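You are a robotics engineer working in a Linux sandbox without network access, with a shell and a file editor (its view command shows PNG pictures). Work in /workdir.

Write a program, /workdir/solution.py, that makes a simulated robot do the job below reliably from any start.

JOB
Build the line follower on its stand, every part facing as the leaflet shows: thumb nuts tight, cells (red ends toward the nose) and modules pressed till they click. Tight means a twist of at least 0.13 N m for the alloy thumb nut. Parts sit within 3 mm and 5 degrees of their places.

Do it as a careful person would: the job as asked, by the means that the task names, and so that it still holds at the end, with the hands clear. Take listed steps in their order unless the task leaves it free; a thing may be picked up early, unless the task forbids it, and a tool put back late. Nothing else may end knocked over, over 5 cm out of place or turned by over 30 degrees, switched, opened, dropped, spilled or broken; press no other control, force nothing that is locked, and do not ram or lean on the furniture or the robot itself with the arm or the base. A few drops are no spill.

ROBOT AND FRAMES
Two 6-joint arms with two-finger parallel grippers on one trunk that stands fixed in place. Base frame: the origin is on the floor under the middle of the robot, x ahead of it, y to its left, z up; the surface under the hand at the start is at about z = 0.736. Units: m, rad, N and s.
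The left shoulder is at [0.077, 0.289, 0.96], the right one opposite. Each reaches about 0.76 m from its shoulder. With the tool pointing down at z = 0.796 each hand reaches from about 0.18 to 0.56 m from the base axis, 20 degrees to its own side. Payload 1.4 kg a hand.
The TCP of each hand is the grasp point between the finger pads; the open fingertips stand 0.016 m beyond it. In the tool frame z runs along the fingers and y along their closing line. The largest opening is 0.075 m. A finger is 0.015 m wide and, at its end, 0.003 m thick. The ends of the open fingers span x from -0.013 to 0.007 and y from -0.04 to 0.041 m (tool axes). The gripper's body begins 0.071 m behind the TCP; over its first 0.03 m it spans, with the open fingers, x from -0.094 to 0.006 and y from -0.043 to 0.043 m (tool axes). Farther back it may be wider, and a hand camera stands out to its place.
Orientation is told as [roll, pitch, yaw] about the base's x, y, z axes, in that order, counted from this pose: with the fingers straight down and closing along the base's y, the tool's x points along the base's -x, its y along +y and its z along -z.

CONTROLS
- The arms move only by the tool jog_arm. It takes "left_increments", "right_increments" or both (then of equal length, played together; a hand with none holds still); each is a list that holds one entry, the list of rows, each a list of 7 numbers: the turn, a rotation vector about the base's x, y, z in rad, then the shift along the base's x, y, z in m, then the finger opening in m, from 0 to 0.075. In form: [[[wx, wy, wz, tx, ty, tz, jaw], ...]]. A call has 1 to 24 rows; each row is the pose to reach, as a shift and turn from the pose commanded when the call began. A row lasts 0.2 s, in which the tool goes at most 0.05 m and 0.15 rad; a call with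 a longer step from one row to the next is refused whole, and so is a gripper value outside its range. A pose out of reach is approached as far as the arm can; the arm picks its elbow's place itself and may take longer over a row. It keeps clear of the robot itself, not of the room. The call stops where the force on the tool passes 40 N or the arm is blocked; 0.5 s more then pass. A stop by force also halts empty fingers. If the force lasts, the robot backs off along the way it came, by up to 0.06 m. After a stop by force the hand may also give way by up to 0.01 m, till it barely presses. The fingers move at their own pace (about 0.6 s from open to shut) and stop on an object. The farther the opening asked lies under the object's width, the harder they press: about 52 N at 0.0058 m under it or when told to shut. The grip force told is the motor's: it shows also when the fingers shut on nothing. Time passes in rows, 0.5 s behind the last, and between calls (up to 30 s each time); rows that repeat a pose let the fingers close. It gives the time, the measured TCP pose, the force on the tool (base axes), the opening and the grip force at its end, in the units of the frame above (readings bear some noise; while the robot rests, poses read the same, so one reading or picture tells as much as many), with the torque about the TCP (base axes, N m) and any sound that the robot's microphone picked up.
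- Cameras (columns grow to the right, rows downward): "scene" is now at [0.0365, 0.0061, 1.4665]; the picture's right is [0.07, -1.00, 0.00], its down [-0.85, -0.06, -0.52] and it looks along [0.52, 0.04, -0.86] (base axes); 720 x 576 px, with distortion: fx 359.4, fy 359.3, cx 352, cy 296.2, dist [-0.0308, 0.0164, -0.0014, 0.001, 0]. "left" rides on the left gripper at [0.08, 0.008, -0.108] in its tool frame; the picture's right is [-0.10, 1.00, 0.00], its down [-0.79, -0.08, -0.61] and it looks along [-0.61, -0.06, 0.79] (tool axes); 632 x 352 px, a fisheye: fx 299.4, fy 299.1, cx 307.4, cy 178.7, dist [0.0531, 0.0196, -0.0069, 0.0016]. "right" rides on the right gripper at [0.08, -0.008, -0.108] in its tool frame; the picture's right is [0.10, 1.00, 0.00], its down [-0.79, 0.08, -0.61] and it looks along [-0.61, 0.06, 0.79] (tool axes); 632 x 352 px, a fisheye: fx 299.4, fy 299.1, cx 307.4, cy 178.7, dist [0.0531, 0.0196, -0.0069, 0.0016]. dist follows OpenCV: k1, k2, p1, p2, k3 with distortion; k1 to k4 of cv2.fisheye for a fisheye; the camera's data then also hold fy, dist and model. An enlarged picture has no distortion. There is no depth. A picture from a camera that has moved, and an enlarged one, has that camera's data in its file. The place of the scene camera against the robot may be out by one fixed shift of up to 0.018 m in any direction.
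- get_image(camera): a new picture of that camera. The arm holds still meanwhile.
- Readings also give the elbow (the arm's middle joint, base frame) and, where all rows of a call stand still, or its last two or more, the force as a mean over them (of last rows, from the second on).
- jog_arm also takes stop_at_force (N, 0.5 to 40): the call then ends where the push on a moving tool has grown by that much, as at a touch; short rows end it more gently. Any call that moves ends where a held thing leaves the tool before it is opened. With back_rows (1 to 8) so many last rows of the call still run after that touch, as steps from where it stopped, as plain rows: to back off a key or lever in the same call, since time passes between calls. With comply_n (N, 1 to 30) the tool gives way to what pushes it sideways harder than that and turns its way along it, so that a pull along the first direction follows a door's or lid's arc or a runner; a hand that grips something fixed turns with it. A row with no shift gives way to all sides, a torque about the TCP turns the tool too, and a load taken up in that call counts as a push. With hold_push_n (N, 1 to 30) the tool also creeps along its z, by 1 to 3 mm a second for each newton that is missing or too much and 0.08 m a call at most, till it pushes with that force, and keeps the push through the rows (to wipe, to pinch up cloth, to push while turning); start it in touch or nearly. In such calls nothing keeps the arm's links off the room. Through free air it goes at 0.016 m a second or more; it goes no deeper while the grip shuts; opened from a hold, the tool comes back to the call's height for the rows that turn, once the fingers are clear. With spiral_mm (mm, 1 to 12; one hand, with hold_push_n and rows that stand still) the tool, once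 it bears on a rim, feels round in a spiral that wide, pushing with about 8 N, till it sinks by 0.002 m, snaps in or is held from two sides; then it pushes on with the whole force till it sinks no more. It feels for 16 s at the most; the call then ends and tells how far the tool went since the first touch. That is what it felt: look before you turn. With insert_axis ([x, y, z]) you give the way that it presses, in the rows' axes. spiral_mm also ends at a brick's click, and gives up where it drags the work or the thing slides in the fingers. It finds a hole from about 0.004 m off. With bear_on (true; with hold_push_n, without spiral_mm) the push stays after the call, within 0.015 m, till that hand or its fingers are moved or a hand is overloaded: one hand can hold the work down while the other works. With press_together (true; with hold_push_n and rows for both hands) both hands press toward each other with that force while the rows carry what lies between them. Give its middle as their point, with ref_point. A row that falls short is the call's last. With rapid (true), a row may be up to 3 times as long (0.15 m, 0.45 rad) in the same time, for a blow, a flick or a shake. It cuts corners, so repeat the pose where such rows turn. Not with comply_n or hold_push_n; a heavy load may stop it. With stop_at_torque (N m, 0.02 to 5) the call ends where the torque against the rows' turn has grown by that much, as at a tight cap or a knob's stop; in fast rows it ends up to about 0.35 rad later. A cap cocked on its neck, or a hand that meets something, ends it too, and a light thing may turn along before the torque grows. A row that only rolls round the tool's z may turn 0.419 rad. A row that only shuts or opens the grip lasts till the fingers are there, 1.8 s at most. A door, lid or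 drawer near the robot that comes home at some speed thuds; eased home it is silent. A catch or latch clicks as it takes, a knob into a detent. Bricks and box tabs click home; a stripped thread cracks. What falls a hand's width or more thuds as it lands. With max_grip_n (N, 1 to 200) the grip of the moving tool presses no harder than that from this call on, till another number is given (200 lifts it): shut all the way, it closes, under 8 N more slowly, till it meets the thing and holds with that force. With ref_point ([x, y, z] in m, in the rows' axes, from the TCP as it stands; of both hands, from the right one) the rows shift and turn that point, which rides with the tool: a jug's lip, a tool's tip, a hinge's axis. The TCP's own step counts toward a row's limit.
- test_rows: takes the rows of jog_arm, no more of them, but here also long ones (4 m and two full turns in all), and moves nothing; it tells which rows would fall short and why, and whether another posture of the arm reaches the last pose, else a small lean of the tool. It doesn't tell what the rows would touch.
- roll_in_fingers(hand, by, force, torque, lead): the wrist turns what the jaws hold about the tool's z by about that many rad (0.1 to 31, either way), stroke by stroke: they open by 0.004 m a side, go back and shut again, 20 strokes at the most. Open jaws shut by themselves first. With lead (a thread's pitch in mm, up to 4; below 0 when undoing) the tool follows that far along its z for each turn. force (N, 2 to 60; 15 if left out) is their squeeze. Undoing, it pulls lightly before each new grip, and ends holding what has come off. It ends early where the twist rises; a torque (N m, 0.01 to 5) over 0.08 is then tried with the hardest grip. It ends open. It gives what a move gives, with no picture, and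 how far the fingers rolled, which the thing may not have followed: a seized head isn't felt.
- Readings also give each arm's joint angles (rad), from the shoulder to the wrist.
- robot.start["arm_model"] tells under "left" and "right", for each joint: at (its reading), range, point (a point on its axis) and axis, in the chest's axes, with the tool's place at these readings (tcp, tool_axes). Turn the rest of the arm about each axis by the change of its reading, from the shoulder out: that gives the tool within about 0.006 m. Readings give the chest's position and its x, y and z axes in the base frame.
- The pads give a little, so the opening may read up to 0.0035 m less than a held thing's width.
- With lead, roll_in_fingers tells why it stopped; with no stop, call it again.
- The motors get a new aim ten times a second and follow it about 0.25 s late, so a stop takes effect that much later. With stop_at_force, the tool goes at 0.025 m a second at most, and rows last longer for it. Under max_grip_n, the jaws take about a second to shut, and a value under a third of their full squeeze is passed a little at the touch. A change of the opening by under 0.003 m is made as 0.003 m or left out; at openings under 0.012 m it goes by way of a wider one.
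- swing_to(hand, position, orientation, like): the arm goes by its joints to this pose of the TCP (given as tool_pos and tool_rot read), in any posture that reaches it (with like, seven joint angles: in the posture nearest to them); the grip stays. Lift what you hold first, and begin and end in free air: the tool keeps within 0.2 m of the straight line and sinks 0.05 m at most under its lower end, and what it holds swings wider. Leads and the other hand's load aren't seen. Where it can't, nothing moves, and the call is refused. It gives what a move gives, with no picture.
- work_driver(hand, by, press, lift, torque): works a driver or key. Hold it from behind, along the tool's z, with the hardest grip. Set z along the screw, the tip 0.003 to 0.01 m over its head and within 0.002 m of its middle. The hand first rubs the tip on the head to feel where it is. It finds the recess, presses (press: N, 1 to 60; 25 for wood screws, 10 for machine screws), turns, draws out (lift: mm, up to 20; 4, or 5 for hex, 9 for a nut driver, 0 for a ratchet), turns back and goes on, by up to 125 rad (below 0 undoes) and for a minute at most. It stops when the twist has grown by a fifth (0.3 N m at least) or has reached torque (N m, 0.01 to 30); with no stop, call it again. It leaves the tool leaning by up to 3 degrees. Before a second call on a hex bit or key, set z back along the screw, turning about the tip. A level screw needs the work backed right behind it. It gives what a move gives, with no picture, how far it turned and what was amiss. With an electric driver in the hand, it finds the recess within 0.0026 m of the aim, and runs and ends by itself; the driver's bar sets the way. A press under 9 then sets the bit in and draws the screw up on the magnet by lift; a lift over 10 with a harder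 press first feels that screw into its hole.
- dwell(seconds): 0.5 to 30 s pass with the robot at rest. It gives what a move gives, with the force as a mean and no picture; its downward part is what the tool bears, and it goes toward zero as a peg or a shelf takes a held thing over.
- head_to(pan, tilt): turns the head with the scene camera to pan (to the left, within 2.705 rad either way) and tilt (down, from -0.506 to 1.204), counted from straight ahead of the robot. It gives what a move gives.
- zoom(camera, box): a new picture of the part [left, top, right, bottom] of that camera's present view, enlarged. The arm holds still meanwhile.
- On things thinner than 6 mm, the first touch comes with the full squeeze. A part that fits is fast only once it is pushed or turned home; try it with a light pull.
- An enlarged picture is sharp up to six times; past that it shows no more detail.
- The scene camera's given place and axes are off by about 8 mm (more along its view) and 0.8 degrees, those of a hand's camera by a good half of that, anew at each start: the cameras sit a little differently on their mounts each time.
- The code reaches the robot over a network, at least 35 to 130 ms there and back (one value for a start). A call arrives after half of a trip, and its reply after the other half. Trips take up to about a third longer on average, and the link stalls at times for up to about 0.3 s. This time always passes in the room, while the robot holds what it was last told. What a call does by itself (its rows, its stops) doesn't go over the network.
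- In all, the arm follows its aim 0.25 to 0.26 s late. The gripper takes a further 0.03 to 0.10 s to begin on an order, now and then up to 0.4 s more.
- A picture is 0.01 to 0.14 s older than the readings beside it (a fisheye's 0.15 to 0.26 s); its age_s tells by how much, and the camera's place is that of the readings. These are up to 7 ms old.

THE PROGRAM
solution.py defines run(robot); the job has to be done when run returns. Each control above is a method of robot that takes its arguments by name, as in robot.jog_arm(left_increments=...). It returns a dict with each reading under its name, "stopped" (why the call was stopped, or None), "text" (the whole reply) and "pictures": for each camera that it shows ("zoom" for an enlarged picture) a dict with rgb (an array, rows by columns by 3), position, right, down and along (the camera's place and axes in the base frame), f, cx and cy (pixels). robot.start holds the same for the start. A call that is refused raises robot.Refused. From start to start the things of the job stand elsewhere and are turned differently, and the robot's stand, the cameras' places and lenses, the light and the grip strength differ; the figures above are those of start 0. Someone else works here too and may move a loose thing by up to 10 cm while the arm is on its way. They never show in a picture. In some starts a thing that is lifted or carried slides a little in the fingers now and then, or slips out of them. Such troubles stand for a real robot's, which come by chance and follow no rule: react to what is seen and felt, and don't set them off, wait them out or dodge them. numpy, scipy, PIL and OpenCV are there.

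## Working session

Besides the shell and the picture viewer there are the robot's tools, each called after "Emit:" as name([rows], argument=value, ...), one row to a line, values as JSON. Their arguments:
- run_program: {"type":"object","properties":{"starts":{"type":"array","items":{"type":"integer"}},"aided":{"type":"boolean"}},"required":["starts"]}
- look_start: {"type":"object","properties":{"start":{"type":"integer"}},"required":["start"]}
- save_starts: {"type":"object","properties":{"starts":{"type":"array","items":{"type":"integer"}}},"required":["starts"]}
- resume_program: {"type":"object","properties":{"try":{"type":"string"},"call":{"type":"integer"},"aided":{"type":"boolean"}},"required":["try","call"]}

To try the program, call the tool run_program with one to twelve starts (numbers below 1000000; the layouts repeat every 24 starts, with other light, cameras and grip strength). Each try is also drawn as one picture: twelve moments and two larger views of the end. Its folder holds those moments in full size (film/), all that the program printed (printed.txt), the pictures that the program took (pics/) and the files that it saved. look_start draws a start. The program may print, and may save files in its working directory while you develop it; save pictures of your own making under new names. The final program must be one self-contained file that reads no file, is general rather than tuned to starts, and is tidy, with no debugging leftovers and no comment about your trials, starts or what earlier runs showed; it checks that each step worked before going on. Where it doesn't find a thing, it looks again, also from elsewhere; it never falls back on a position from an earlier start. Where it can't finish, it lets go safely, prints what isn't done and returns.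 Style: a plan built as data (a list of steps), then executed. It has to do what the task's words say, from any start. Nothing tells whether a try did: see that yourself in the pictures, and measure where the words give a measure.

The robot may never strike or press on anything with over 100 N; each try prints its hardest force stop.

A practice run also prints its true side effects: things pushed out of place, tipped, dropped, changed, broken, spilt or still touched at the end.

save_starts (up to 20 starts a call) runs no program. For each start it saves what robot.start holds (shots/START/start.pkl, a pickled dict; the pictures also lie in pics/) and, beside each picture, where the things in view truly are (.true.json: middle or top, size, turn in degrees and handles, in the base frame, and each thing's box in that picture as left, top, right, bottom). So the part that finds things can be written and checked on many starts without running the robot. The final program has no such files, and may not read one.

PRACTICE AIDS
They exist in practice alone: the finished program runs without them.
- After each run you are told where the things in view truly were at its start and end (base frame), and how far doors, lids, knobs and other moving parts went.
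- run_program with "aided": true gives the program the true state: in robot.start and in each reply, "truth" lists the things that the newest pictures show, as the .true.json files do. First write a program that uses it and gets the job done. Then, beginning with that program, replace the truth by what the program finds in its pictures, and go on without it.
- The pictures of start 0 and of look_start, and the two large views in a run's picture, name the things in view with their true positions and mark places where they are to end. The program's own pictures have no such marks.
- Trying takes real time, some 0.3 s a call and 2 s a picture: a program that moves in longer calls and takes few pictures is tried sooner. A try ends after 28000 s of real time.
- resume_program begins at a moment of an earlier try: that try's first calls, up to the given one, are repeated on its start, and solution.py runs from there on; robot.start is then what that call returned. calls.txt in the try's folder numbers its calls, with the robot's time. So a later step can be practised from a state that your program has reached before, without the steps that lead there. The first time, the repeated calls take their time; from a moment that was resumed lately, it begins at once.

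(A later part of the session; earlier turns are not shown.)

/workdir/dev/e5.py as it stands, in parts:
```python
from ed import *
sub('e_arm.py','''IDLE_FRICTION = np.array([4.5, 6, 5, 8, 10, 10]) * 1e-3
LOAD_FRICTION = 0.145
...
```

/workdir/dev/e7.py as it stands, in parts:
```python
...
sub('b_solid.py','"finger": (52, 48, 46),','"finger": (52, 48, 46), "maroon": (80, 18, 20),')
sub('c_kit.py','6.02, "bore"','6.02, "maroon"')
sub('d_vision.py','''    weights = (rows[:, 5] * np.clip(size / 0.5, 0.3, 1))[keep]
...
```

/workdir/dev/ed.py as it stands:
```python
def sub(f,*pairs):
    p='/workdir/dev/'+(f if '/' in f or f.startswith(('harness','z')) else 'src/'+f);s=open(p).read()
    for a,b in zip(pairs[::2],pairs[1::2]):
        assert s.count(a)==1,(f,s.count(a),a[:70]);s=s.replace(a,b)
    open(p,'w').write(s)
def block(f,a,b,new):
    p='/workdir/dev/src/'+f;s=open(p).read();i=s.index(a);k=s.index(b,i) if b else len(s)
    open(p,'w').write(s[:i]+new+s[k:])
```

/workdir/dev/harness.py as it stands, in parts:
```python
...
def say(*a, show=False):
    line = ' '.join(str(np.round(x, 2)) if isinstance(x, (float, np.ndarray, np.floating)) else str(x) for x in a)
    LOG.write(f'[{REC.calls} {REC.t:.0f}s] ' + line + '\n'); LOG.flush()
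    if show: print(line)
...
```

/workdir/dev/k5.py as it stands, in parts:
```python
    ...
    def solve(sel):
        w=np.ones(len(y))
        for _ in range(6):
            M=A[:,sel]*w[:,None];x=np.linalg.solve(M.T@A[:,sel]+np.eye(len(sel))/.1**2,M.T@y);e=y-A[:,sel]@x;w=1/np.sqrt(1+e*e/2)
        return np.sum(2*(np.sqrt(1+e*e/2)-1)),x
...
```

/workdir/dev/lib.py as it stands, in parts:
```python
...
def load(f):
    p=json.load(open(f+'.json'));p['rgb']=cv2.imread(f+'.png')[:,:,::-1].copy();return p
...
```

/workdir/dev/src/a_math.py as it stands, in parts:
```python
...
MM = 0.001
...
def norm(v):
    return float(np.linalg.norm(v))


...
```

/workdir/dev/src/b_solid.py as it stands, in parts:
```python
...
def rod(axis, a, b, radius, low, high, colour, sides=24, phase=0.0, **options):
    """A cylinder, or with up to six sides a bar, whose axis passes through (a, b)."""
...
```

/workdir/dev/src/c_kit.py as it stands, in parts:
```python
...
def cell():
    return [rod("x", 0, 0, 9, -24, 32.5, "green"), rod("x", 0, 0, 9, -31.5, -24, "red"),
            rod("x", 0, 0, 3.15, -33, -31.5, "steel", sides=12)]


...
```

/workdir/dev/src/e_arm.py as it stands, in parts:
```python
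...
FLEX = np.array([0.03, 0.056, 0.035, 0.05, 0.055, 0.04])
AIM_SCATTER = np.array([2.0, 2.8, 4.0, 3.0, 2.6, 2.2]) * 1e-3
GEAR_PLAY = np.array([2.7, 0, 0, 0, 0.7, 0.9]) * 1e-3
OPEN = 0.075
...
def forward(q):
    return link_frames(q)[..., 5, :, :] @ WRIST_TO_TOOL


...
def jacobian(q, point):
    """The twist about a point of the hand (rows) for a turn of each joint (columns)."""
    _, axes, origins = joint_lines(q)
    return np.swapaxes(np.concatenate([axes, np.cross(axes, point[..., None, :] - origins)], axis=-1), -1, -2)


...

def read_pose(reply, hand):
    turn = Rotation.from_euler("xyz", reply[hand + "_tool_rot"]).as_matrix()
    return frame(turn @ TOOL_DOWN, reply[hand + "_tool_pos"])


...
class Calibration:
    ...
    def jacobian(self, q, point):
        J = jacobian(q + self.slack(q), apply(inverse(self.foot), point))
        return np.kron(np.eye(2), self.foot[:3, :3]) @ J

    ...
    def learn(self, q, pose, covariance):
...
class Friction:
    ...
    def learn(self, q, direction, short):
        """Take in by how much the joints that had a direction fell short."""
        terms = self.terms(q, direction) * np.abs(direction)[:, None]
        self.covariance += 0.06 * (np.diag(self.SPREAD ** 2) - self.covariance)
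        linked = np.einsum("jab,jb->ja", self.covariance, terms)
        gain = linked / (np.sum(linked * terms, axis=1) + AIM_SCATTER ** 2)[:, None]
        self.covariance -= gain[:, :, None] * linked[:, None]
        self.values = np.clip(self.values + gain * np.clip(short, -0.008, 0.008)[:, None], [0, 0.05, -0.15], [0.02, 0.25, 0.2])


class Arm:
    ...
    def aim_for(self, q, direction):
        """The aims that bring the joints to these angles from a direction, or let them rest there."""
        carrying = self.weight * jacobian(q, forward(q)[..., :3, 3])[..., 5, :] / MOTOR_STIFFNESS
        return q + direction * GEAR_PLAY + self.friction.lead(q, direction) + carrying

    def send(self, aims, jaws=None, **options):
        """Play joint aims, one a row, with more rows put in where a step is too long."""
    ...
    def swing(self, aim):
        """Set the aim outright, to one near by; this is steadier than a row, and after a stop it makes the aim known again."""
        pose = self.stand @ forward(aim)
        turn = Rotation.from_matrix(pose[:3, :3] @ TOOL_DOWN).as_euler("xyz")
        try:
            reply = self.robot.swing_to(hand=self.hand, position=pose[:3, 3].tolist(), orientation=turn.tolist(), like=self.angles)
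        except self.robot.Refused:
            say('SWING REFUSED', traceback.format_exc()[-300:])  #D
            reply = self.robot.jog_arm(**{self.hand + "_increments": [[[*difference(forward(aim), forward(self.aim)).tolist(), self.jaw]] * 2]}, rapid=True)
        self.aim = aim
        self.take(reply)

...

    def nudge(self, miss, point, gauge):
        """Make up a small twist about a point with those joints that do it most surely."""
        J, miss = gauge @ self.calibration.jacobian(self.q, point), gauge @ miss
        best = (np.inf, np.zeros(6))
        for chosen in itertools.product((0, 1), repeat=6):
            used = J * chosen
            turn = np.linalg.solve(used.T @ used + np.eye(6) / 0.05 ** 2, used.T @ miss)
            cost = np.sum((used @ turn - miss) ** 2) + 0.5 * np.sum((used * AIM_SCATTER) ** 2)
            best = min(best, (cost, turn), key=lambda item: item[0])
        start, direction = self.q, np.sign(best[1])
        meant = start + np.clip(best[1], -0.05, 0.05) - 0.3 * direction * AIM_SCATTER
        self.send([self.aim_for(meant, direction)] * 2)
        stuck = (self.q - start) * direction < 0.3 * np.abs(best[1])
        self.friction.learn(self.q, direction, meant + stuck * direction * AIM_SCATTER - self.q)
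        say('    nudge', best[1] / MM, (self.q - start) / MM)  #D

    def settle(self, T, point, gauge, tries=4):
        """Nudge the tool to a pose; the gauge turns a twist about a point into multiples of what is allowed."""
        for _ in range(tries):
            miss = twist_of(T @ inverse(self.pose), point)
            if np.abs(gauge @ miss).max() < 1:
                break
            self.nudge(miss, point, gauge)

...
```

```bash
cd /workdir/dev; cat src/f_eye.py src/i_search.py; cat u4.py build.py L M
```

```text
# ----------------------------------------------------------------------------
# Finding the board, and a hand with its camera
# ----------------------------------------------------------------------------

BOARD_HEIGHT = 0.75
SETTLING = 0.4


def find_board(picture):
    """The pose of the board in the base frame, from a picture of the scene camera, and how well it fits."""
    camera = camera_pose(picture)
    ahead = frame(rot_z(-90 * DEG), (0.52, 0, BOARD_HEIGHT))
    view = View(picture, inverse(ahead) @ camera)
    bodies = [(BENCH, np.eye(4)), (CHASSIS, np.eye(4))] + [(SOLIDS[kind], pose) for kind, pose in RESTS]
    pixels = view.project(np.mgrid[-0.5:0.5:45j, -0.2:0.38:26j, 0:0:1j].reshape(3, -1).T)
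    depth, colour, owner, _ = trace(view, bodies, pixels)
    points = apply(view.pose, view.rays(pixels) * depth[:, None])[owner >= 0]
    emphasis = np.array([0.35, 1, 1], np.float32)
    expected = tones(colour[owner >= 0] ** 2, 110) * emphasis
    expected -= expected.mean(0)
    image = tones(view.smooth(view.f / 200), view.level) * emphasis
    guesses = []
    for yaw in np.arange(-30, 31, 2.5) * DEG:
        places = np.mgrid[-0.3:0.3:41j, -0.15:0.15:21j, 0:0:1j].reshape(3, -1).T
        at = view.project(points @ rot_z(yaw).T + places[:, None]).astype(np.float32)
        shown = view.inside(at)[..., None]
        seen = cv2.remap(image, at, None, cv2.INTER_NEAREST)
        seen = (seen - np.sum(seen * shown, axis=1, keepdims=True) / (shown.sum(1, keepdims=True) + 1)) * shown
        score = np.sum(seen * expected, axis=(1, 2)) / np.sqrt(np.sum(seen ** 2, axis=(1, 2)) + 1e-6)
        guesses.append((score.max(), frame(rot_z(yaw), places[score.argmax()])))
    prior = stiffness(np.array([1, 1, 5]) * DEG, 0.02)
    fits = []
    for _, guess in sorted(guesses, key=lambda item: -item[0])[:3]:
        fit = fit_edges([view], shifted(bodies, guess), [], guess[:3, 3], prior,
                        (0.03 * view.f, 0.015 * view.f, 5, 3))
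        fits.append((fit.match, ahead @ fit.motion @ guess))
    match, board = max(fits, key=lambda item: item[0])
    return frame(rot_z(np.arctan2(board[1, 0], board[0, 0])), (*board[:2, 3], BOARD_HEIGHT)), match


def fit_fingers(view, opening, prior):
    """Correct the pose of a view, given in the tool's frame, by the fingers that it shows."""
    fingers, scale, fits = gripper(opening), view.f / 500, []
    for nearer in (0, 7, -7, 14, -14):
        start = shift(*(-nearer * MM * view.pose[:3, 2]))
        for _, turn in search_shift(view, [(fingers, start)], [], 50 * scale, count=2):
            fits.append(fit_edges([view], [(fingers, np.eye(4))], [], view.pose[:3, 3], prior,
                                  (24 * scale, 16 * scale, 8 * scale, 4, 3), turn @ start, spacing=4))
        if max(fit.match for fit in fits) > 0.75:
            break
    return max(fits, key=lambda fit: fit.match)


class Hand(Arm):
    """An arm with its camera and with what it holds."""

    def __init__(self, robot, hand, board):
        super().__init__(robot, hand, board)
        lens = robot.start["pictures"][hand]
        self.focal = np.array([[lens["f"], 0, lens["cx"]], [0, lens["fy"], lens["cy"]], [0, 0, 1]])
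        self.distortion = np.array(lens["dist"], float)
        self.frame_size = np.array(lens["rgb"].shape[1::-1])
        self.told_mount = inverse(read_pose(robot.start, hand)) @ camera_pose(lens)
        self.mount = self.told_mount
        self.held, self.width, self.match = None, 0.0, 1.0
        self.hold = self.first_hold = np.eye(4)

    @property
    def load(self):
        """The pose of the held part."""
        return self.pose @ self.hold

    @property
    def empty(self):
        return self.gap < self.width - 0.0055

    def give_up(self):
        """The part that was held, with its last pose."""
        part, self.held, self.weight = self.held, None, 0.0
        part.pose = self.load
        return part

    def send(self, aims, jaws=None, **options):
        reply = super().send(aims, jaws, **options)
        if self.held and self.empty:
            raise Trouble(f"the {self.held.kind} slipped out of the fingers")
        return reply

    @property
    def camera(self):
        return self.pose @ self.mount

    def picture(self, direction, half):
        """An enlarged picture round a direction of the camera, with this tangent of half its angle."""
        middle = direction[:2] / max(direction[2], 0.02)
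        ends = cv2.fisheye.distortPoints(np.array([[middle - (half, 0), middle, middle + (half, 0)]]),
                                         self.focal, self.distortion)[0]
        box = np.clip([[ends[0, 0], ends[1, 1] - 10], [ends[2, 0], ends[1, 1] + 10]],
                      [(0, 0), (40, 20)], self.frame_size - [(40, 20), (0, 0)])
        if not self.rested:
            time.sleep(SETTLING)
            self.rested = True
        reply = self.robot.zoom(camera=self.hand, box=box.ravel().tolist())
        keep(self, reply)  #D
        picture = reply["pictures"]["zoom"]
        self.listen(reply)
        self.take_pose(camera_pose(picture) @ inverse(self.told_mount))
        return picture

    def view(self, point, width):
        """A view of at least this width round a point."""
        direction = apply(inverse(self.camera), point)
        beyond = max(0.0, np.arctan2(abs(direction[1]), direction[2]) - 0.52)
        half = np.tan(min(beyond + np.arctan(width / 2 / norm(direction)), 0.92))
        return View(self.picture(direction, max(half, 0.2)), self.camera)

    def bodies(self, tool=None):
        tool = self.pose if tool is None else tool
        return [(gripper(self.gap), tool)] + ([(self.held.solid, tool @ self.hold)] if self.held else [])

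    def learn_mount(self):
        """Find where the camera sits on the hand from pictures of the fingers."""
        prior = stiffness(0.7 * DEG, 5 * MM)
        for opening, half in ((OPEN, 0.55), (0.02, 0.4)):
            if abs(self.gap - opening) > 0.002:
                self.grip(opening)
            picture = self.picture(apply(inverse(self.mount), np.array([0, 0, -0.008])), half)
            fit = fit_fingers(View(picture, self.mount), self.gap, prior)
            if fit.match < 0.55:
                raise Trouble(f"the {self.hand} camera does not show its fingers")
            self.mount, prior = inverse(fit.motion) @ self.mount, fit.certainty / 4

    def orient(self, view, landmarks, others):
        """Correct a view's pose, and the arm's calibration, by things whose places are known."""
        pivot, doubt = self.pose[:3, 3], self.calibration.doubt(self.q)
        spread = np.sqrt(np.diag(doubt))
        reach = view.f * (norm(spread[:3]) + norm(spread[3:]) / view.pose[2, 3])
        prior = np.linalg.inv(4 * doubt)

        def fitted(start, first):
            return fit_edges([view], landmarks, shifted(others, start) + self.bodies(), pivot, prior,
                             (first, 0.45 * first, 4, 3)[int(first < 12):], start, spacing=8)

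        fits = [fitted(np.eye(4), np.clip(1.5 * reach, 10, 24))]
        if reach > 14 or fits[0].match < 0.55:
            variances, turns = np.linalg.eigh(doubt[:3, :3])
            steps = (doubt[:, :3] @ turns / np.sqrt(variances)).T[1:]
            rolls, guesses = np.linspace(-0.12, 0.12, 7) if reach > 0.05 * view.f else (-0.02, 0, 0.02), []
            for counts in itertools.product(*[range(-2, 3) if norm(step[:3]) > 0.03 else [0] for step in steps]):
                start = motion(counts @ steps, pivot)
                found = search_shift(view, shifted(landmarks, start), shifted(others, start) + self.bodies(),
                                     np.clip(3 * reach, 40, 80), rolls, count=3)
                guesses += [(score, turn @ start) for score, turn in found]
            fits += [fitted(guess, 20) for _, guess in sorted(guesses, key=lambda guess: -guess[0])[:4]]
        fit = max(fits, key=lambda fit: fit.match)
        view.oriented = fit.match > 0.45 and fit.support > (12 if reach < 0.05 * view.f else 120)
        if view.oriented:
            view.pose = inverse(fit.motion) @ view.pose
            others = others + self.bodies(view.pose @ inverse(self.mount))
            fit = fit_edges([view], landmarks, others, pivot, prior / 4, (3,), spacing=6)
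            view.pose = inverse(fit.motion) @ view.pose
            self.calibration.learn(self.q, view.pose @ inverse(self.mount), 4 * np.linalg.inv(fit.certainty))
        return fit
# ----------------------------------------------------------------------------
# Searching for parts
# ----------------------------------------------------------------------------

SEARCH_GRID = np.mgrid[-0.58:0.585:0.01, -0.34:0.285:0.01, 0:0.005:0.01][..., 0].transpose(1, 2, 0)
SURVEY_DISTANCE = 0.29


def study(shop, hand, place, kinds, width, part=None):
    """Take a close view of a place and tell what lies there; a known part is first tried where it should be."""
    view = hand.view(place, width)
    others = shop.landmarks(part) + [known.body for known in shop.parts if known is not part and not known.fitted
                                     and not known.on_rest] + hand.bodies()
    scale = max(2, round(view.f * MM / norm(place - view.pose[:3, 3])))
    novelty, terrain = Novelty(view, others, scale, 15), shop.terrain(part)
    findings = [] if part is None else [confirm(novelty, others, part, terrain)]
    plain = part and (part.on_rest or part.kind not in MAIN_COLOURS) and findings[0].match > 0.48
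    if not plain:
        findings += identify(novelty, others, place, kinds, terrain)
    best = max(findings, key=lambda found: found.worth * (1.06 if part and found is findings[0] else 1), default=None)
    say('study', place / MM, [(f.kind[:4], int(np.degrees(np.arccos(np.clip(f.pose[2, 2], -1, 1)))), int(f.evidence), int(f.area), round(float(f.match), 2)) for f in ([best] + findings[:3] if best else [])])  #D
    snap('study', view, [(SOLIDS[best.kind], best.pose)] if best else others, others)  #D
    if not (plain or best and best.sound):
        return None, view
    if best.kind == "buzzer":
        best.pose = turned_buzzer(view, best.pose, others)[0]
    return best, view


def turned_buzzer(view, pose, others):
    """A buzzer looks alike after a quarter turn but for its strips: its true pose, and whether this view tells."""
    across, along = strip_gap(view, pose, others)
    say('strips', across, along)  #D
    wrong = across > along + 0.06 if across else 0 != along < 0.04
    return (pose @ frame(rot_z(np.pi / 2)) if wrong else pose), bool(across or along)


def take_stock(shop, hand, view):
    """Find lost parts among the things that stand out in a wide view; gives the cells of the search grid it covers."""
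    novelty = Novelty(view, shop.landmarks() + shop.clutter() + shop.room + hand.bodies(), 2, 8)

    def in_sight(points):
        x, y, z = np.moveaxis(apply(inverse(view.pose), points), -1, 0)
        return (np.abs(x) < 0.85 * z) & (y > -1.4 * z) & (np.linalg.norm(points - view.pose[:3, 3], axis=-1) < 0.42)

    for _, spot in novelty.spots()[:16]:
        known = any(np.min(np.linalg.norm(apply(part.pose, outer_points(part.kind))[:, :2] - spot[:2], axis=1)) < 0.012
                    for part in shop.parts)
        if not shop.lost or known or not in_sight(spot):
            continue
        kinds = {part.kind for part in shop.lost + shop.parts if not (part.fitted or part.on_rest)}
        found, _ = study(shop, hand, spot, sorted(kinds), 0.2 if "deck" in kinds else 0.1)
        for part in [part for part in shop.lost if found and part.kind == found.kind][:1]:
            part.pose = found.pose
            shop.lost.remove(part)
            shop.parts.append(part)
    open_ground = cv2.erode((novelty.depth > 0.15).astype(np.uint8), np.ones((9, 9))) > 0
    pixels = view.project(SEARCH_GRID + [0, 0, 0.005])
    at = tuple(np.clip(pixels / 2, 0, np.array(novelty.shape[::-1]) - 1).astype(int).T[::-1].transpose(0, 2, 1))
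    unhidden = np.linalg.norm(novelty.points[at] - SEARCH_GRID, axis=-1) < 0.03
    return view.inside(pixels, 10) & open_ground[at] & unhidden & in_sight(SEARCH_GRID)


def survey(shop, hand, q, point):
    hand.jaw = 0.015
    shop.travel(hand, q)
    view = shop.look(hand, point, 0.66)
    if not view.oriented and len(hand.calibration.sightings) < 3:
        return np.zeros(SEARCH_GRID.shape[:2], bool)
    return take_stock(shop, hand, view)


def search(shop, first_views=()):
    """Look, from ever new places, where lost parts are likeliest to be, until all are found."""
    free = within_reach(SEARCH_GRID) & (Terrain([], shop.ground).height(SEARCH_GRID) < 0.01)
    x, y = SEARCH_GRID[..., 0], SEARCH_GRID[..., 1]
    hope = np.where((np.abs(x) < 0.51) & (y > -0.29) & (y < 0.18), 1.0, 0.15)
    for part in shop.lost:
        if part.pose is not None:
            hope += 20 * np.exp(-np.sum((SEARCH_GRID - part.middle)[..., :2] ** 2, axis=-1) / 0.11 ** 2)
    hope, cameras = hope * free, []
    for hand, point in first_views:
        hope[survey(shop, hand, shop.viewpoint(point, SURVEY_DISTANCE, [hand])[1], point)] *= 0.05
    for turn in range(16):
        if not shop.lost:
            return
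        point = SEARCH_GRID[np.unravel_index(np.argmax(cv2.GaussianBlur(hope, (0, 0), 5) * free), hope.shape)]
        hope *= 1 - 0.5 * np.exp(-np.sum((SEARCH_GRID - point) ** 2, axis=-1) / 0.06 ** 2)
        try:
            hand, q = shop.viewpoint(point, SURVEY_DISTANCE - 0.05 * (turn > 5), shop.hands, 0.4 * (turn > 5), cameras)
        except Trouble:
            continue
        hope[survey(shop, hand, q, point)] *= 0.05
        cameras = cameras[-3:] + [hand.camera[:3, 3]]
    if shop.lost:
        raise Trouble("not found: " + ", ".join(part.kind for part in shop.lost))


def lose(shop, part):
    if part in shop.parts:
        shop.parts.remove(part)
    part.on_rest = part.fitted = False
    shop.lost.append(part)


def check_on(shop, hand, part):
    """Look at a part that a hand hovers over; it counts as lost if it is not there."""
    wide = shop.look(hand, part.middle, 0.4)
    found, view = study(shop, hand, part.middle, [part.kind], max(0.11, norm(part.solid.high - part.solid.low) + 0.05), part)
    if not found:
        lose(shop, part)
        take_stock(shop, hand, wide)
        raise Trouble(f"the {part.kind} is no longer where it was")
    part.pose = found.pose
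from sv import *
from r1 import board
def say(*a,**k): pass
class FH:
    def __init__(s,name,B): s.hand=name;s.side=1 if name=='left' else -1;s.calibration=Calibration(inverse(B)@shift(.06,.3*s.side,.96))
def fake(s):
    B=board(s);w=Workshop.__new__(Workshop);w.hands=[FH(h,B) for h in('left','right')];w.fixtures=[(BENCH,np.eye(4)),(CHASSIS,np.eye(4))];w.room=[(WALLS,np.eye(4)),(PLINTH,inverse(B))]
    w.ground=Terrain(w.fixtures+w.room);w.parts=[Part(k,p,on_rest=True) for k,p in RESTS];return w
def mm(x,y,z,yaw=0): return frame(rot_z(yaw),np.array([x,y,z])*MM)
GOALS=[('drive unit',mm(114,-8.4,36.5)),('drive unit',mm(114,8.4,36.5,np.pi)),('clamp bar',mm(114,0,48.8)),('thumb nut',mm(114,0,54.8)),('cell',mm(12.25,17.5,35)),('cell',mm(12.25,-17.5,35)),('deck',mm(12,0,54)),('thumb nut',mm(-48,0,57)),('thumb nut',mm(72,0,57)),('buzzer',mm(-19,0,59.5)),('driver',mm(10,0,59.5)),('controller',mm(41,0,59.5)),('range sensor',mm(-78.1,0,26.5)),('line sensor',mm(-114.1,29,26.5)),('line sensor',mm(-114.1,-29,26.5))]
if __name__=='__main__':
  t0=time.time();print({k:len(grips_of(k).poses) for k in SOLIDS},time.time()-t0)
  for s in range(24):
    w=fake(s);o=[]
    for k,g in GOALS:
        part=next((p for p in w.parts if p.kind==k and not p.fitted),None) or Part(k,None)
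        J=Journey(w,part,g);c=min(J.onward[h].min() for h in w.hands)
        if part.pose is not None:
            src=min((J.costs(h,part.pose)+J.grips.costs).min() for h in w.hands);o.append('%.1f/%.1f/%.0f'%(src,c,J.best_start()[0]))
        else: o.append('%.1f'%c);w.parts.append(part)
        part.pose=g;part.fitted=True
    print(s,*o)
import sys,glob,base64,zlib,os,re
s='\n\n'.join(open(f).read().rstrip()+'\n' for f in sorted(glob.glob('/workdir/dev/src/*.py')))
args=sys.argv[1:]
if args:
    s=s.replace('\ndef run(robot):','\ndef real_run(robot):')
    s+=open('/workdir/dev/harness.py').read();first=0;blob=None
    for a in args:
        if a.endswith('.pkl'):
            first=int(re.search(r'cp_(\d+)_',a).group(1));blob=base64.b64encode(zlib.compress(open(a,'rb').read())).decode();print('resume',a.split('/')[-2],first)
        else: s+='\n'+open('/workdir/dev/'+a).read()
    s+=f'\nFIRST_CALL={first}\nBLOB={blob!r}\n'
if not args: s=''.join(l for l in s.splitlines(True) if not l.rstrip().endswith('#D'))
open('/workdir/solution.py','w').write(s);compile(s,'solution.py','exec')
#!/bin/bash
# L run [filter]
cat /workdir/runs/$1*/log.txt | sed 's/  */ /g; s/np.float64//g; s/array//g; s/\.\([0-9]\)[0-9]\{8,\}/.\1/g; s/\[ /[/g; s/ \]/]/g' | cut -c1-${2:-260}
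#!/usr/bin/env python
# M run cols size call[_tag]...   (run/call selects another run)
import os,sys;os.chdir('/workdir/dev');sys.path.insert(0,'.')
from lib import *
run,cols,size=sys.argv[1],int(sys.argv[2]),int(sys.argv[3]);ims=[]
for a in sys.argv[4:]:
    r,_,a=a.rpartition('/');r=r or run;n,_,t=a.partition('_');n=int(n);f=open(folder(r)+'/snaps.pkl','rb');S=[]
    try:
        while True:
            x=loads(f)
            if x[0]==n and x[1].startswith(t): S.append(x)
            if x[0]>n: break
    except EOFError: pass
    shop,hand,p=stored(r,n)
    for _,tag,pose,bodies,others in S[-1:] or [(n,'raw',hand.camera,shop.landmarks(),hand.bodies())]:
        im=cv2.resize(overlay(View(p,pose),bodies,others,1,gain=120/(p['rgb'].mean()+5),spacing=4),(size,size),interpolation=cv2.INTER_AREA);cv2.putText(im,f'{n} {tag}',(3,14),0,.5,(0,255,255),1);ims.append(im)
while len(ims)%cols: ims.append(ims[0]*0)
cv2.imwrite('/workdir/pics/m1.png',np.vstack([np.hstack(ims[i:i+cols]) for i in range(0,len(ims),cols)]))
```

```bash
cd /workdir/dev; cat z4.py; ls ../runs | tail -8; ./L 029 200 | tail -50; ls -t | head -20
```

```text
def experiment(robot):
    shop = Workshop(robot); h = shop.hands[1]; D = []; rnd = np.random.default_rng(1)
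    q0 = np.array([0.3, 0.6, -0.3, 1.1, 0.09, 1.0])
    h.follow(list(np.linspace(h.q, q0, 10)[1:]), rapid=True)
    for go in (h.swing, lambda a: h.send([a] * 3)):
        for k in range(45):
            d = np.where(np.abs(h.q - q0) > 0.01, np.sign(q0 - h.q), rnd.choice([-1, 1], 6))
            rest = h.friction.lead(h.q, np.zeros(6)); f = h.friction.lead(h.q, np.ones(6)) - rest
            pull = d * (f + rnd.uniform(-0.005, 0.012, 6)); m = h.motors
            go(m + rest + pull); m1 = h.motors
            h.take(robot.dwell(seconds=0.5))
            D.append((q0, f, pull, m1 - m, h.motors - m))
    pickle.dump(np.array(D), open('D.pkl', 'wb'))
022_start12
023_start12
024_start12
025_start12
026_start12
027_start12
028_start12
029_start12
[1 0s] board 0.82 
v1.py
z4.py
v5.py
v6.py
v4.py
v3.py
v2.py
z3.py
lib.py
e7.py
u8.py
e6.py
u7.py
M
harness.py
pk.py
e5.py
fr1.py
e4.py
flex.py
```

```bash
cd /workdir/dev; ls ../runs/029_start12; cat > w0.py <<'E'
import pickle,numpy as np
np.set_printoptions(precision=2,suppress=True,linewidth=200)
D=pickle.load(open('../runs/029_start12/D.pkl','rb'))*1e3
for name,d in (('swing',D[:45]),('jog',D[45:])):
    f,pull,m1,m2=d[:,1],d[:,2],d[:,3],d[:,4]
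    ex=np.abs(pull)-f;s=np.sign(pull)
    print(name,'unsettled',np.std(m2-m1,0))
    for j in range(6):
        k=ex[:,j]>4;r=(m2[k,j]*s[k,j]-ex[k,j]);k0=ex[:,j]<-2
        print(j,k.sum(),'resid +',r[s[k,j]>0].mean().round(1),r[s[k,j]>0].std().round(1),'-',r[s[k,j]<0].mean().round(1),r[s[k,j]<0].std().round(1),'still',np.abs(m2[k0,j]).mean().round(1))
E
python w0.py
```

```text
D.pkl
calls.txt
film
film.png
log.pkl
log.txt
pics
printed.txt
solution.py
swing unsettled [0.58 1.52 1.78 2.39 1.39 1.76]
0 16 resid + -0.3 1.1 - -0.1 1.3 still 1.5
1 18 resid + -0.3 2.4 - 2.6 4.4 still 0.7
2 25 resid + 4.8 3.9 - 1.7 5.4 still 0.8
3 25 resid + -0.6 4.2 - 1.7 3.1 still 3.1
4 17 resid + 0.9 0.8 - 1.4 2.5 still 1.7
5 20 resid + 1.9 2.3 - 2.0 1.9 still 1.6
jog unsettled [0.15 0.53 0.33 0.38 0.4  0.39]
0 20 resid + -0.4 0.9 - -1.7 1.8 still 1.4
1 23 resid + 1.0 4.6 - 3.8 4.9 still 0.8
2 20 resid + 4.7 5.3 - 1.2 5.7 still 1.8
3 15 resid + -1.2 2.9 - 4.1 1.7 still 2.9
4 21 resid + 1.7 2.1 - 1.6 2.8 still 1.3
5 21 resid + 1.3 2.8 - 0.5 1.5 still 1.4
```

```bash
cd /workdir/dev; cat > p1.py <<'E'
from ed import *
sub('e_arm.py','''AIM_SCATTER = np.array([2.0, 2.8, 4.0, 3.0, 2.6, 2.2]) * 1e-3
''','''AIM_NOISE = np.repeat([0.0017, 0.5 * MM], 3)
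''','''def read_pose(reply, hand):''','''def aim_scatter(q):
    """How far the aim of each motor strays from what is asked."""
    return np.minimum(np.linalg.norm(np.linalg.pinv(jacobian(q, forward(q)[:3, 3])) * AIM_NOISE, axis=1), 0.012)


def read_pose(reply, hand):''',
'+ AIM_SCATTER ** 2)[:, None]','+ aim_scatter(q) ** 2)[:, None]',
'''"""Set the aim outright, to one near by; this is steadier than a row, and after a stop it makes the aim known again."""''','''"""Set the aim outright, to one near by: after a stop, this makes the aim known again."""''')
block('e_arm.py','    def nudge(','    def settle(','''    def nudge(self, miss, point, gauge):
        """Make up a small twist about a point with those joints that do it most surely."""
        J, miss, scatter = gauge @ self.calibration.jacobian(self.q, point), gauge @ miss, aim_scatter(self.q)
        best = (np.inf, np.zeros(6))
        for chosen in list(itertools.product((0, 1), repeat=6))[1:]:
            used = J * chosen
            turn = np.linalg.solve(used.T @ used + np.eye(6) / 0.05 ** 2, used.T @ miss)
            cost = np.sum((used @ turn - miss) ** 2) + 0.5 * np.sum((used * scatter) ** 2)
            best = min(best, (cost, turn), key=lambda item: item[0])
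        start, direction = self.q, np.sign(best[1])
        meant = start + np.clip(best[1], -0.05, 0.05) - 0.3 * direction * scatter
        self.send([self.aim_for(meant, direction)] * 3)
        self.friction.learn(self.q, direction, meant - self.q)
        say('    nudge', best[1] / MM, (self.q - start) / MM)  #D

''')
sub('c_kit.py','''rod("x", 0, 0, 9, -24, 32.5, "green"), rod("x", 0, 0, 9, -31.5, -24, "red"),
            rod("x", 0, 0, 3.15, -33, -31.5, "steel", sides=12)]''','''rod("x", 0, 0, 9, -23.6, 32.5, "green"), rod("x", 0, 0, 9, -31.3, -23.6, "red"),
            rod("x", 0, 0, 3.9, -33, -31.3, "steel", sides=12)]''')
E
python p1.py; grep -n AIM_SCATTER src/*; ./L 027 200 | grep -v nudge | sed -n 1,400p | grep -n "stroke\|SOUND" | tail -32
```

```text
87:[209 389s] stroke 5.58 0.0 gap 16.4 twist 0.15 0.1 [1.2 -0.18 0.08]
88:[210 391s] stroke 0.08 0.0 gap 15.6 twist -0.24 -0.36 [-0.17 2.34 -0.01]
89:[211 392s] SOUND stopped in row 3 (left hand): the torque grew by the amount asked; the commanded pose is now the measured one
91:[212 393s] stroke 0.39 0.0 gap 15.6 twist 0.11 0.06 [-0.06 1.71 0.3]
92:[213 396s] stroke 4.9 0.0 gap 16.8 twist 0.29 0.22 [0.72 -0.37 -0.19]
93:[214 396s] stroke 5.04 0.0 gap 16.8 twist 0.3 0.25 [0.83 -0.24 -0.24]
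94:[215 397s] stroke 5.25 0.0 gap 16.8 twist 0.24 0.2 [1.06 -0.15 -0.27]
95:[216 398s] stroke 5.49 0.0 gap 16.8 twist 0.24 0.15 [1.44 0.13 -0.22]
96:[217 401s] stroke 0.12 0.0 gap 16.0 twist -0.36 -0.45 [0.42 1.62 -0.32]
97:[218 402s] SOUND stopped in row 4 (left hand): the torque grew by the amount asked; the commanded pose is now the measured one
99:[219 403s] stroke 0.51 0.0 gap 16.0 twist 0.01 0.01 [0.69 0.75 -0.57]
100:[220 405s] stroke 4.89 0.0 gap 16.8 twist 0.3 0.24 [-0.36 -1.57 1.26]
101:[221 406s] stroke 5.04 0.0 gap 16.8 twist 0.27 0.22 [-0.35 -1.45 1.21]
102:[222 407s] stroke 5.26 0.0 gap 16.8 twist 0.22 0.18 [-0.13 -1.33 1.24]
103:[223 408s] stroke 5.51 0.0 gap 16.8 twist 0.2 0.12 [-0.04 -1.04 1.06]
104:[224 411s] stroke 0.1 0.0 gap 16.0 twist -0.3 -0.4 [0.45 1.16 0.21]
105:[225 412s] SOUND stopped in row 4 (left hand): the torque grew by the amount asked; the commanded pose is now the measured one
107:[226 413s] stroke 0.53 0.0 gap 15.8 twist 0.08 0.1 [0.32 1.03 0.32]
108:[227 415s] stroke 4.87 0.0 gap 16.8 twist 0.32 0.28 [0.23 -0.82 1.11]
109:[228 416s] stroke 5.0 0.0 gap 16.8 twist 0.32 0.28 [0.29 -0.79 1.26]
110:[229 417s] stroke 5.19 0.0 gap 16.8 twist 0.31 0.24 [0.37 -0.67 1.09]
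111:[230 418s] stroke 5.38 0.0 gap 16.8 twist 0.26 0.24 [0.54 -0.64 1.21]
112:[231 420s] SOUND out of reach
114:[232 420s] stroke 5.4 0.0 gap 28.8 twist 0.0 -0.08 [0.31 -0.77 1.23]
115:[233 422s] SOUND stopped in row 6 (left hand): the torque grew by the amount asked; the commanded pose is now the measured one
117:[234 423s] stroke 3.63 0.06 gap 15.6 twist -0.13 -0.25 [-0.87 1.2 1.82]
118:[235 425s] stroke 4.85 0.06 gap 16.6 twist 0.43 0.32 [-0.28 -1.09 0.27]
119:[236 426s] stroke 4.97 0.06 gap 16.6 twist 0.35 0.29 [-0.23 -1.27 0.23]
120:[237 427s] stroke 5.11 0.06 gap 16.6 twist 0.39 0.34 [-0.22 -1.1 0.17]
121:[238 428s] stroke 5.26 0.05 gap 16.6 twist 0.38 0.34 [-0.09 -0.96 0.11]
159:[278 476s] SOUND heard: snap None
189:[304 510s] SOUND heard: snap None
```

```bash
cd /workdir/dev; ./L 027 170 | grep -v "nudge\|look\|held" | sed -n 1,62p; cat ../runs/027_start12/printed.txt; sed -n 205,216p ../runs/027_start12/calls.txt | cut -c1-200
```

```text
[119 195s] === STEP 3 nut on the clamp bar
[119 195s] start thumb nut 1.33 left width 17.8 33.8 along [-0.04 0.17 -0.98] tip [-0.48 1.79 2.75] 1
[120 200s] travel left 17 to [228.83 -165.02 33.46] miss [-0.61 0.2 0.68 -2.81 -1.13 -3.2] None
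[122 200s] study [231.45 -162.98 -5.84] [('thum', 0, -136, 271, 0.64), ('thum', 0, -136, 271, 0.64)]
[122 200s] found off by [-0.01 0. 0.7 0.76 -0.09 -0.01]
[123 202s] at grip [0.02 0.43 0.09 -2.15 0.77 -0.69]
[124 204s] settled [0.59 0.38 -0.11 -0.67 0.23 -0.02] [-3.15 -0.2 -0.48]
[125 204s] gripped 16.8 of 17.8 41.8
[127 206s] stop 0.06 True [114. 0. 60.8] tilt 0.0 along [-0.09 0.16 -0.98] 33.8
[128 209s] travel left 8 to [109.95 0.85 97.92] miss [-0.29 0.03 0.34 -3.95 0.46 -2.39] None
[135 215s] line up [0.39 -0.31 1.84 -0.49 1.3 -0.77] [0.19 -0.15 0.31 -0.8 3.65 -0.64]
[140 220s] line up [0.37 -0.99 4.29 -0.67 -0.43 -4.38] [0.18 -0.5 0.72 0.68 1.15 -3.65]
[145 224s] line up [0.43 -1.22 3.3 0.92 0.6 -2.71] [0.22 -0.61 0.55 3.76 2.86 -2.26]
[150 230s] dipped [0.17 -0.03 0.64 0.36 0.04 1.82] gate 6.5 [1.21 -0.15 2.49]
[151 231s] down [0.06 -0.09 0.52 0.32 0.39 0.01] [4.66 3.33 -0.93]
[154 234s] located thumb nut 0.93 [-0.51 0.04 -0.04 -0.29 -0.13 0.]
[154 234s] spanner left 10 5 along [-0.17 0.3 -0.94] tip [-0.39 0.67 2.46] 28.8
[155 238s] travel left 11 to [111.37 -1.16 99.58] miss [0.59 -0.12 0.08 0.7 2.17 2.49] None
[158 244s] stroke 8.92 4.5 gap 16.6 twist 0.07 0.21 [1.51 -0.11 -0.61]
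[159 249s] stroke 8.92 4.21 gap 16.0 twist 0.06 0.22 [2.44 -0.18 0.07]
[160 255s] stroke 8.93 3.91 gap 16.0 twist 0.08 0.19 [1.91 -0.25 -0.11]
[161 261s] stroke 8.99 3.61 gap 15.8 twist 0.07 0.04 [2.85 -0.01 -0.44]
[162 266s] stroke 8.99 3.31 gap 16.4 twist 0.07 0.05 [2.09 0.01 -0.23]
[163 272s] stroke 8.91 3.01 gap 16.6 twist 0.07 0.24 [2.57 0.12 -0.11]
[164 277s] stroke 8.99 2.71 gap 16.8 twist 0.08 0.05 [2.3 0.11 -0.15]
[165 282s] stroke 8.92 2.41 gap 16.6 twist 0.02 0.23 [1.8 -0.08 0.01]
[166 288s] stroke 8.92 2.12 gap 16.0 twist 0.09 0.23 [2.42 0.07 -0.41]
[167 293s] stroke 8.92 1.82 gap 16.0 twist 0.08 0.2 [1.44 -0.02 0.19]
[168 299s] stroke 8.91 1.52 gap 16.0 twist 0.09 0.24 [1.53 0.43 -0.57]
[169 304s] stroke 8.96 1.22 gap 16.0 twist 0.08 0.11 [1.42 0.64 -0.03]
[170 310s] stroke 9.0 0.92 gap 15.8 twist 0.07 0.01 [1.83 -0.07 0.08]
[171 315s] stroke 8.91 0.63 gap 16.0 twist 0.1 0.23 [1.42 0.07 0.03]
[172 321s] stroke 8.94 0.33 gap 16.2 twist 0.12 0.16 [1.81 0.29 -0.15]
[173 325s] stroke 3.76 0.2 gap 16.4 twist 0.08 0.2 [-1.23 2.53 0.31]
[174 327s] stroke 0.01 0.2 gap 16.0 twist -0.11 -0.18 [0.15 1.29 -0.09]
[175 333s] stroke 8.88 0.0 gap 16.0 twist 0.06 0.3 [2.77 -0.33 -0.17]
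[176 336s] stroke 5.02 0.0 gap 16.0 twist -0.08 -0.2 [0.09 -0.19 0.73]
[177 336s] stroke 5.23 0.0 gap 16.0 twist 0.06 0.1 [0.21 -0.52 0.41]
[178 337s] stroke 5.5 0.0 gap 16.0 twist 0.07 0.06 [0.12 -0.4 0.29]
[179 338s] stroke 5.79 0.0 gap 16.0 twist 0.08 0.02 [0.29 -0.13 0.36]
[180 341s] stroke 0.02 0.0 gap 16.0 twist -0.09 -0.2 [0.64 0.9 -0.18]
[181 348s] stroke 8.92 0.0 gap 15.8 twist 0.17 0.22 [1.75 0.05 -0.77]
[182 351s] stroke 0.0 0.0 gap 16.0 twist 0.01 -0.17 [0.64 1.6 0.74]
[183 353s] SOUND stopped in row 4 (left hand): the torque grew by the amount asked; the commanded pose is now the measured one
[184 353s] regained [0.19 -0.95 2.27 -3.71 3.27 11.93]
[184 353s] stroke 1.28 0.0 gap 16.0 twist 0.11 0.02 [0.76 0.03 0.74]
[185 356s] stroke 4.91 0.0 gap 16.2 twist 0.23 0.19 [-0.24 -0.67 2.3]
[186 356s] stroke 5.06 0.0 gap 16.2 twist 0.23 0.23 [-0.18 -0.76 2.32]
[187 357s] stroke 5.25 0.0 gap 16.2 twist 0.25 0.24 [-0.21 -0.61 2.33]
[188 358s] stroke 5.43 0.0 gap 16.2 twist 0.28 0.27 [-0.09 -0.9 2.09]
[189 361s] stroke 0.06 0.0 gap 16.8 twist -0.19 -0.31 [0.04 2.4 -0.2]
[190 363s] SOUND stopped in row 5 (left hand): the torque grew by the amount asked; the commanded pose is now the measured one
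[191 364s] regained [-0.11 0.58 -0.69 0.15 -0.03 4.47]
[191 364s] stroke 1.79 0.0 gap 15.6 twist 0.06 -0.04 [0.62 2.1 0.19]
[192 366s] stroke 4.92 0.0 gap 15.6 twist 0.19 0.17 [0.63 -0.02 1.13]
[193 367s] stroke 5.09 0.0 gap 15.6 twist 0.28 0.18 [0.67 0.07 1.07]
[194 368s] stroke 5.29 0.0 gap 15.6 twist 0.28 0.24 [0.75 0.1 1.04]
[195 369s] stroke 5.47 0.0 gap 15.6 twist 0.26 0.27 [0.94 -0.12 1.11]
[196 371s] stroke 0.04 0.0 gap 16.4 twist -0.09 -0.26 [0.58 1.88 0.]
[197 372s] SOUND stopped in row 3 (left hand): the torque grew by the amount asked; the commanded pose is now the measured one
[198 373s] regained [-0.06 -1.61 4.08 -8.26 3.43 33.23]
[198 373s] stroke 0.37 0.0 gap 16.2 twist 0.2 0.21 [0.8 0.13 0.5]
TROUBLE 5 the cell sits 2 mm and 0 degrees off
calls 307 sim 513 real 621
205 383.5 s swing_to
206 385.9 s jog_arm
207 386.9 s jog_arm
208 387.9 s jog_arm
209 388.8 s jog_arm
210 391.4 s jog_arm
211 392.5 s jog_arm
212 393.3 s swing_to
213 395.5 s jog_arm
214 396.5 s jog_arm
215 397.4 s jog_arm
216 398.4 s jog_arm
```

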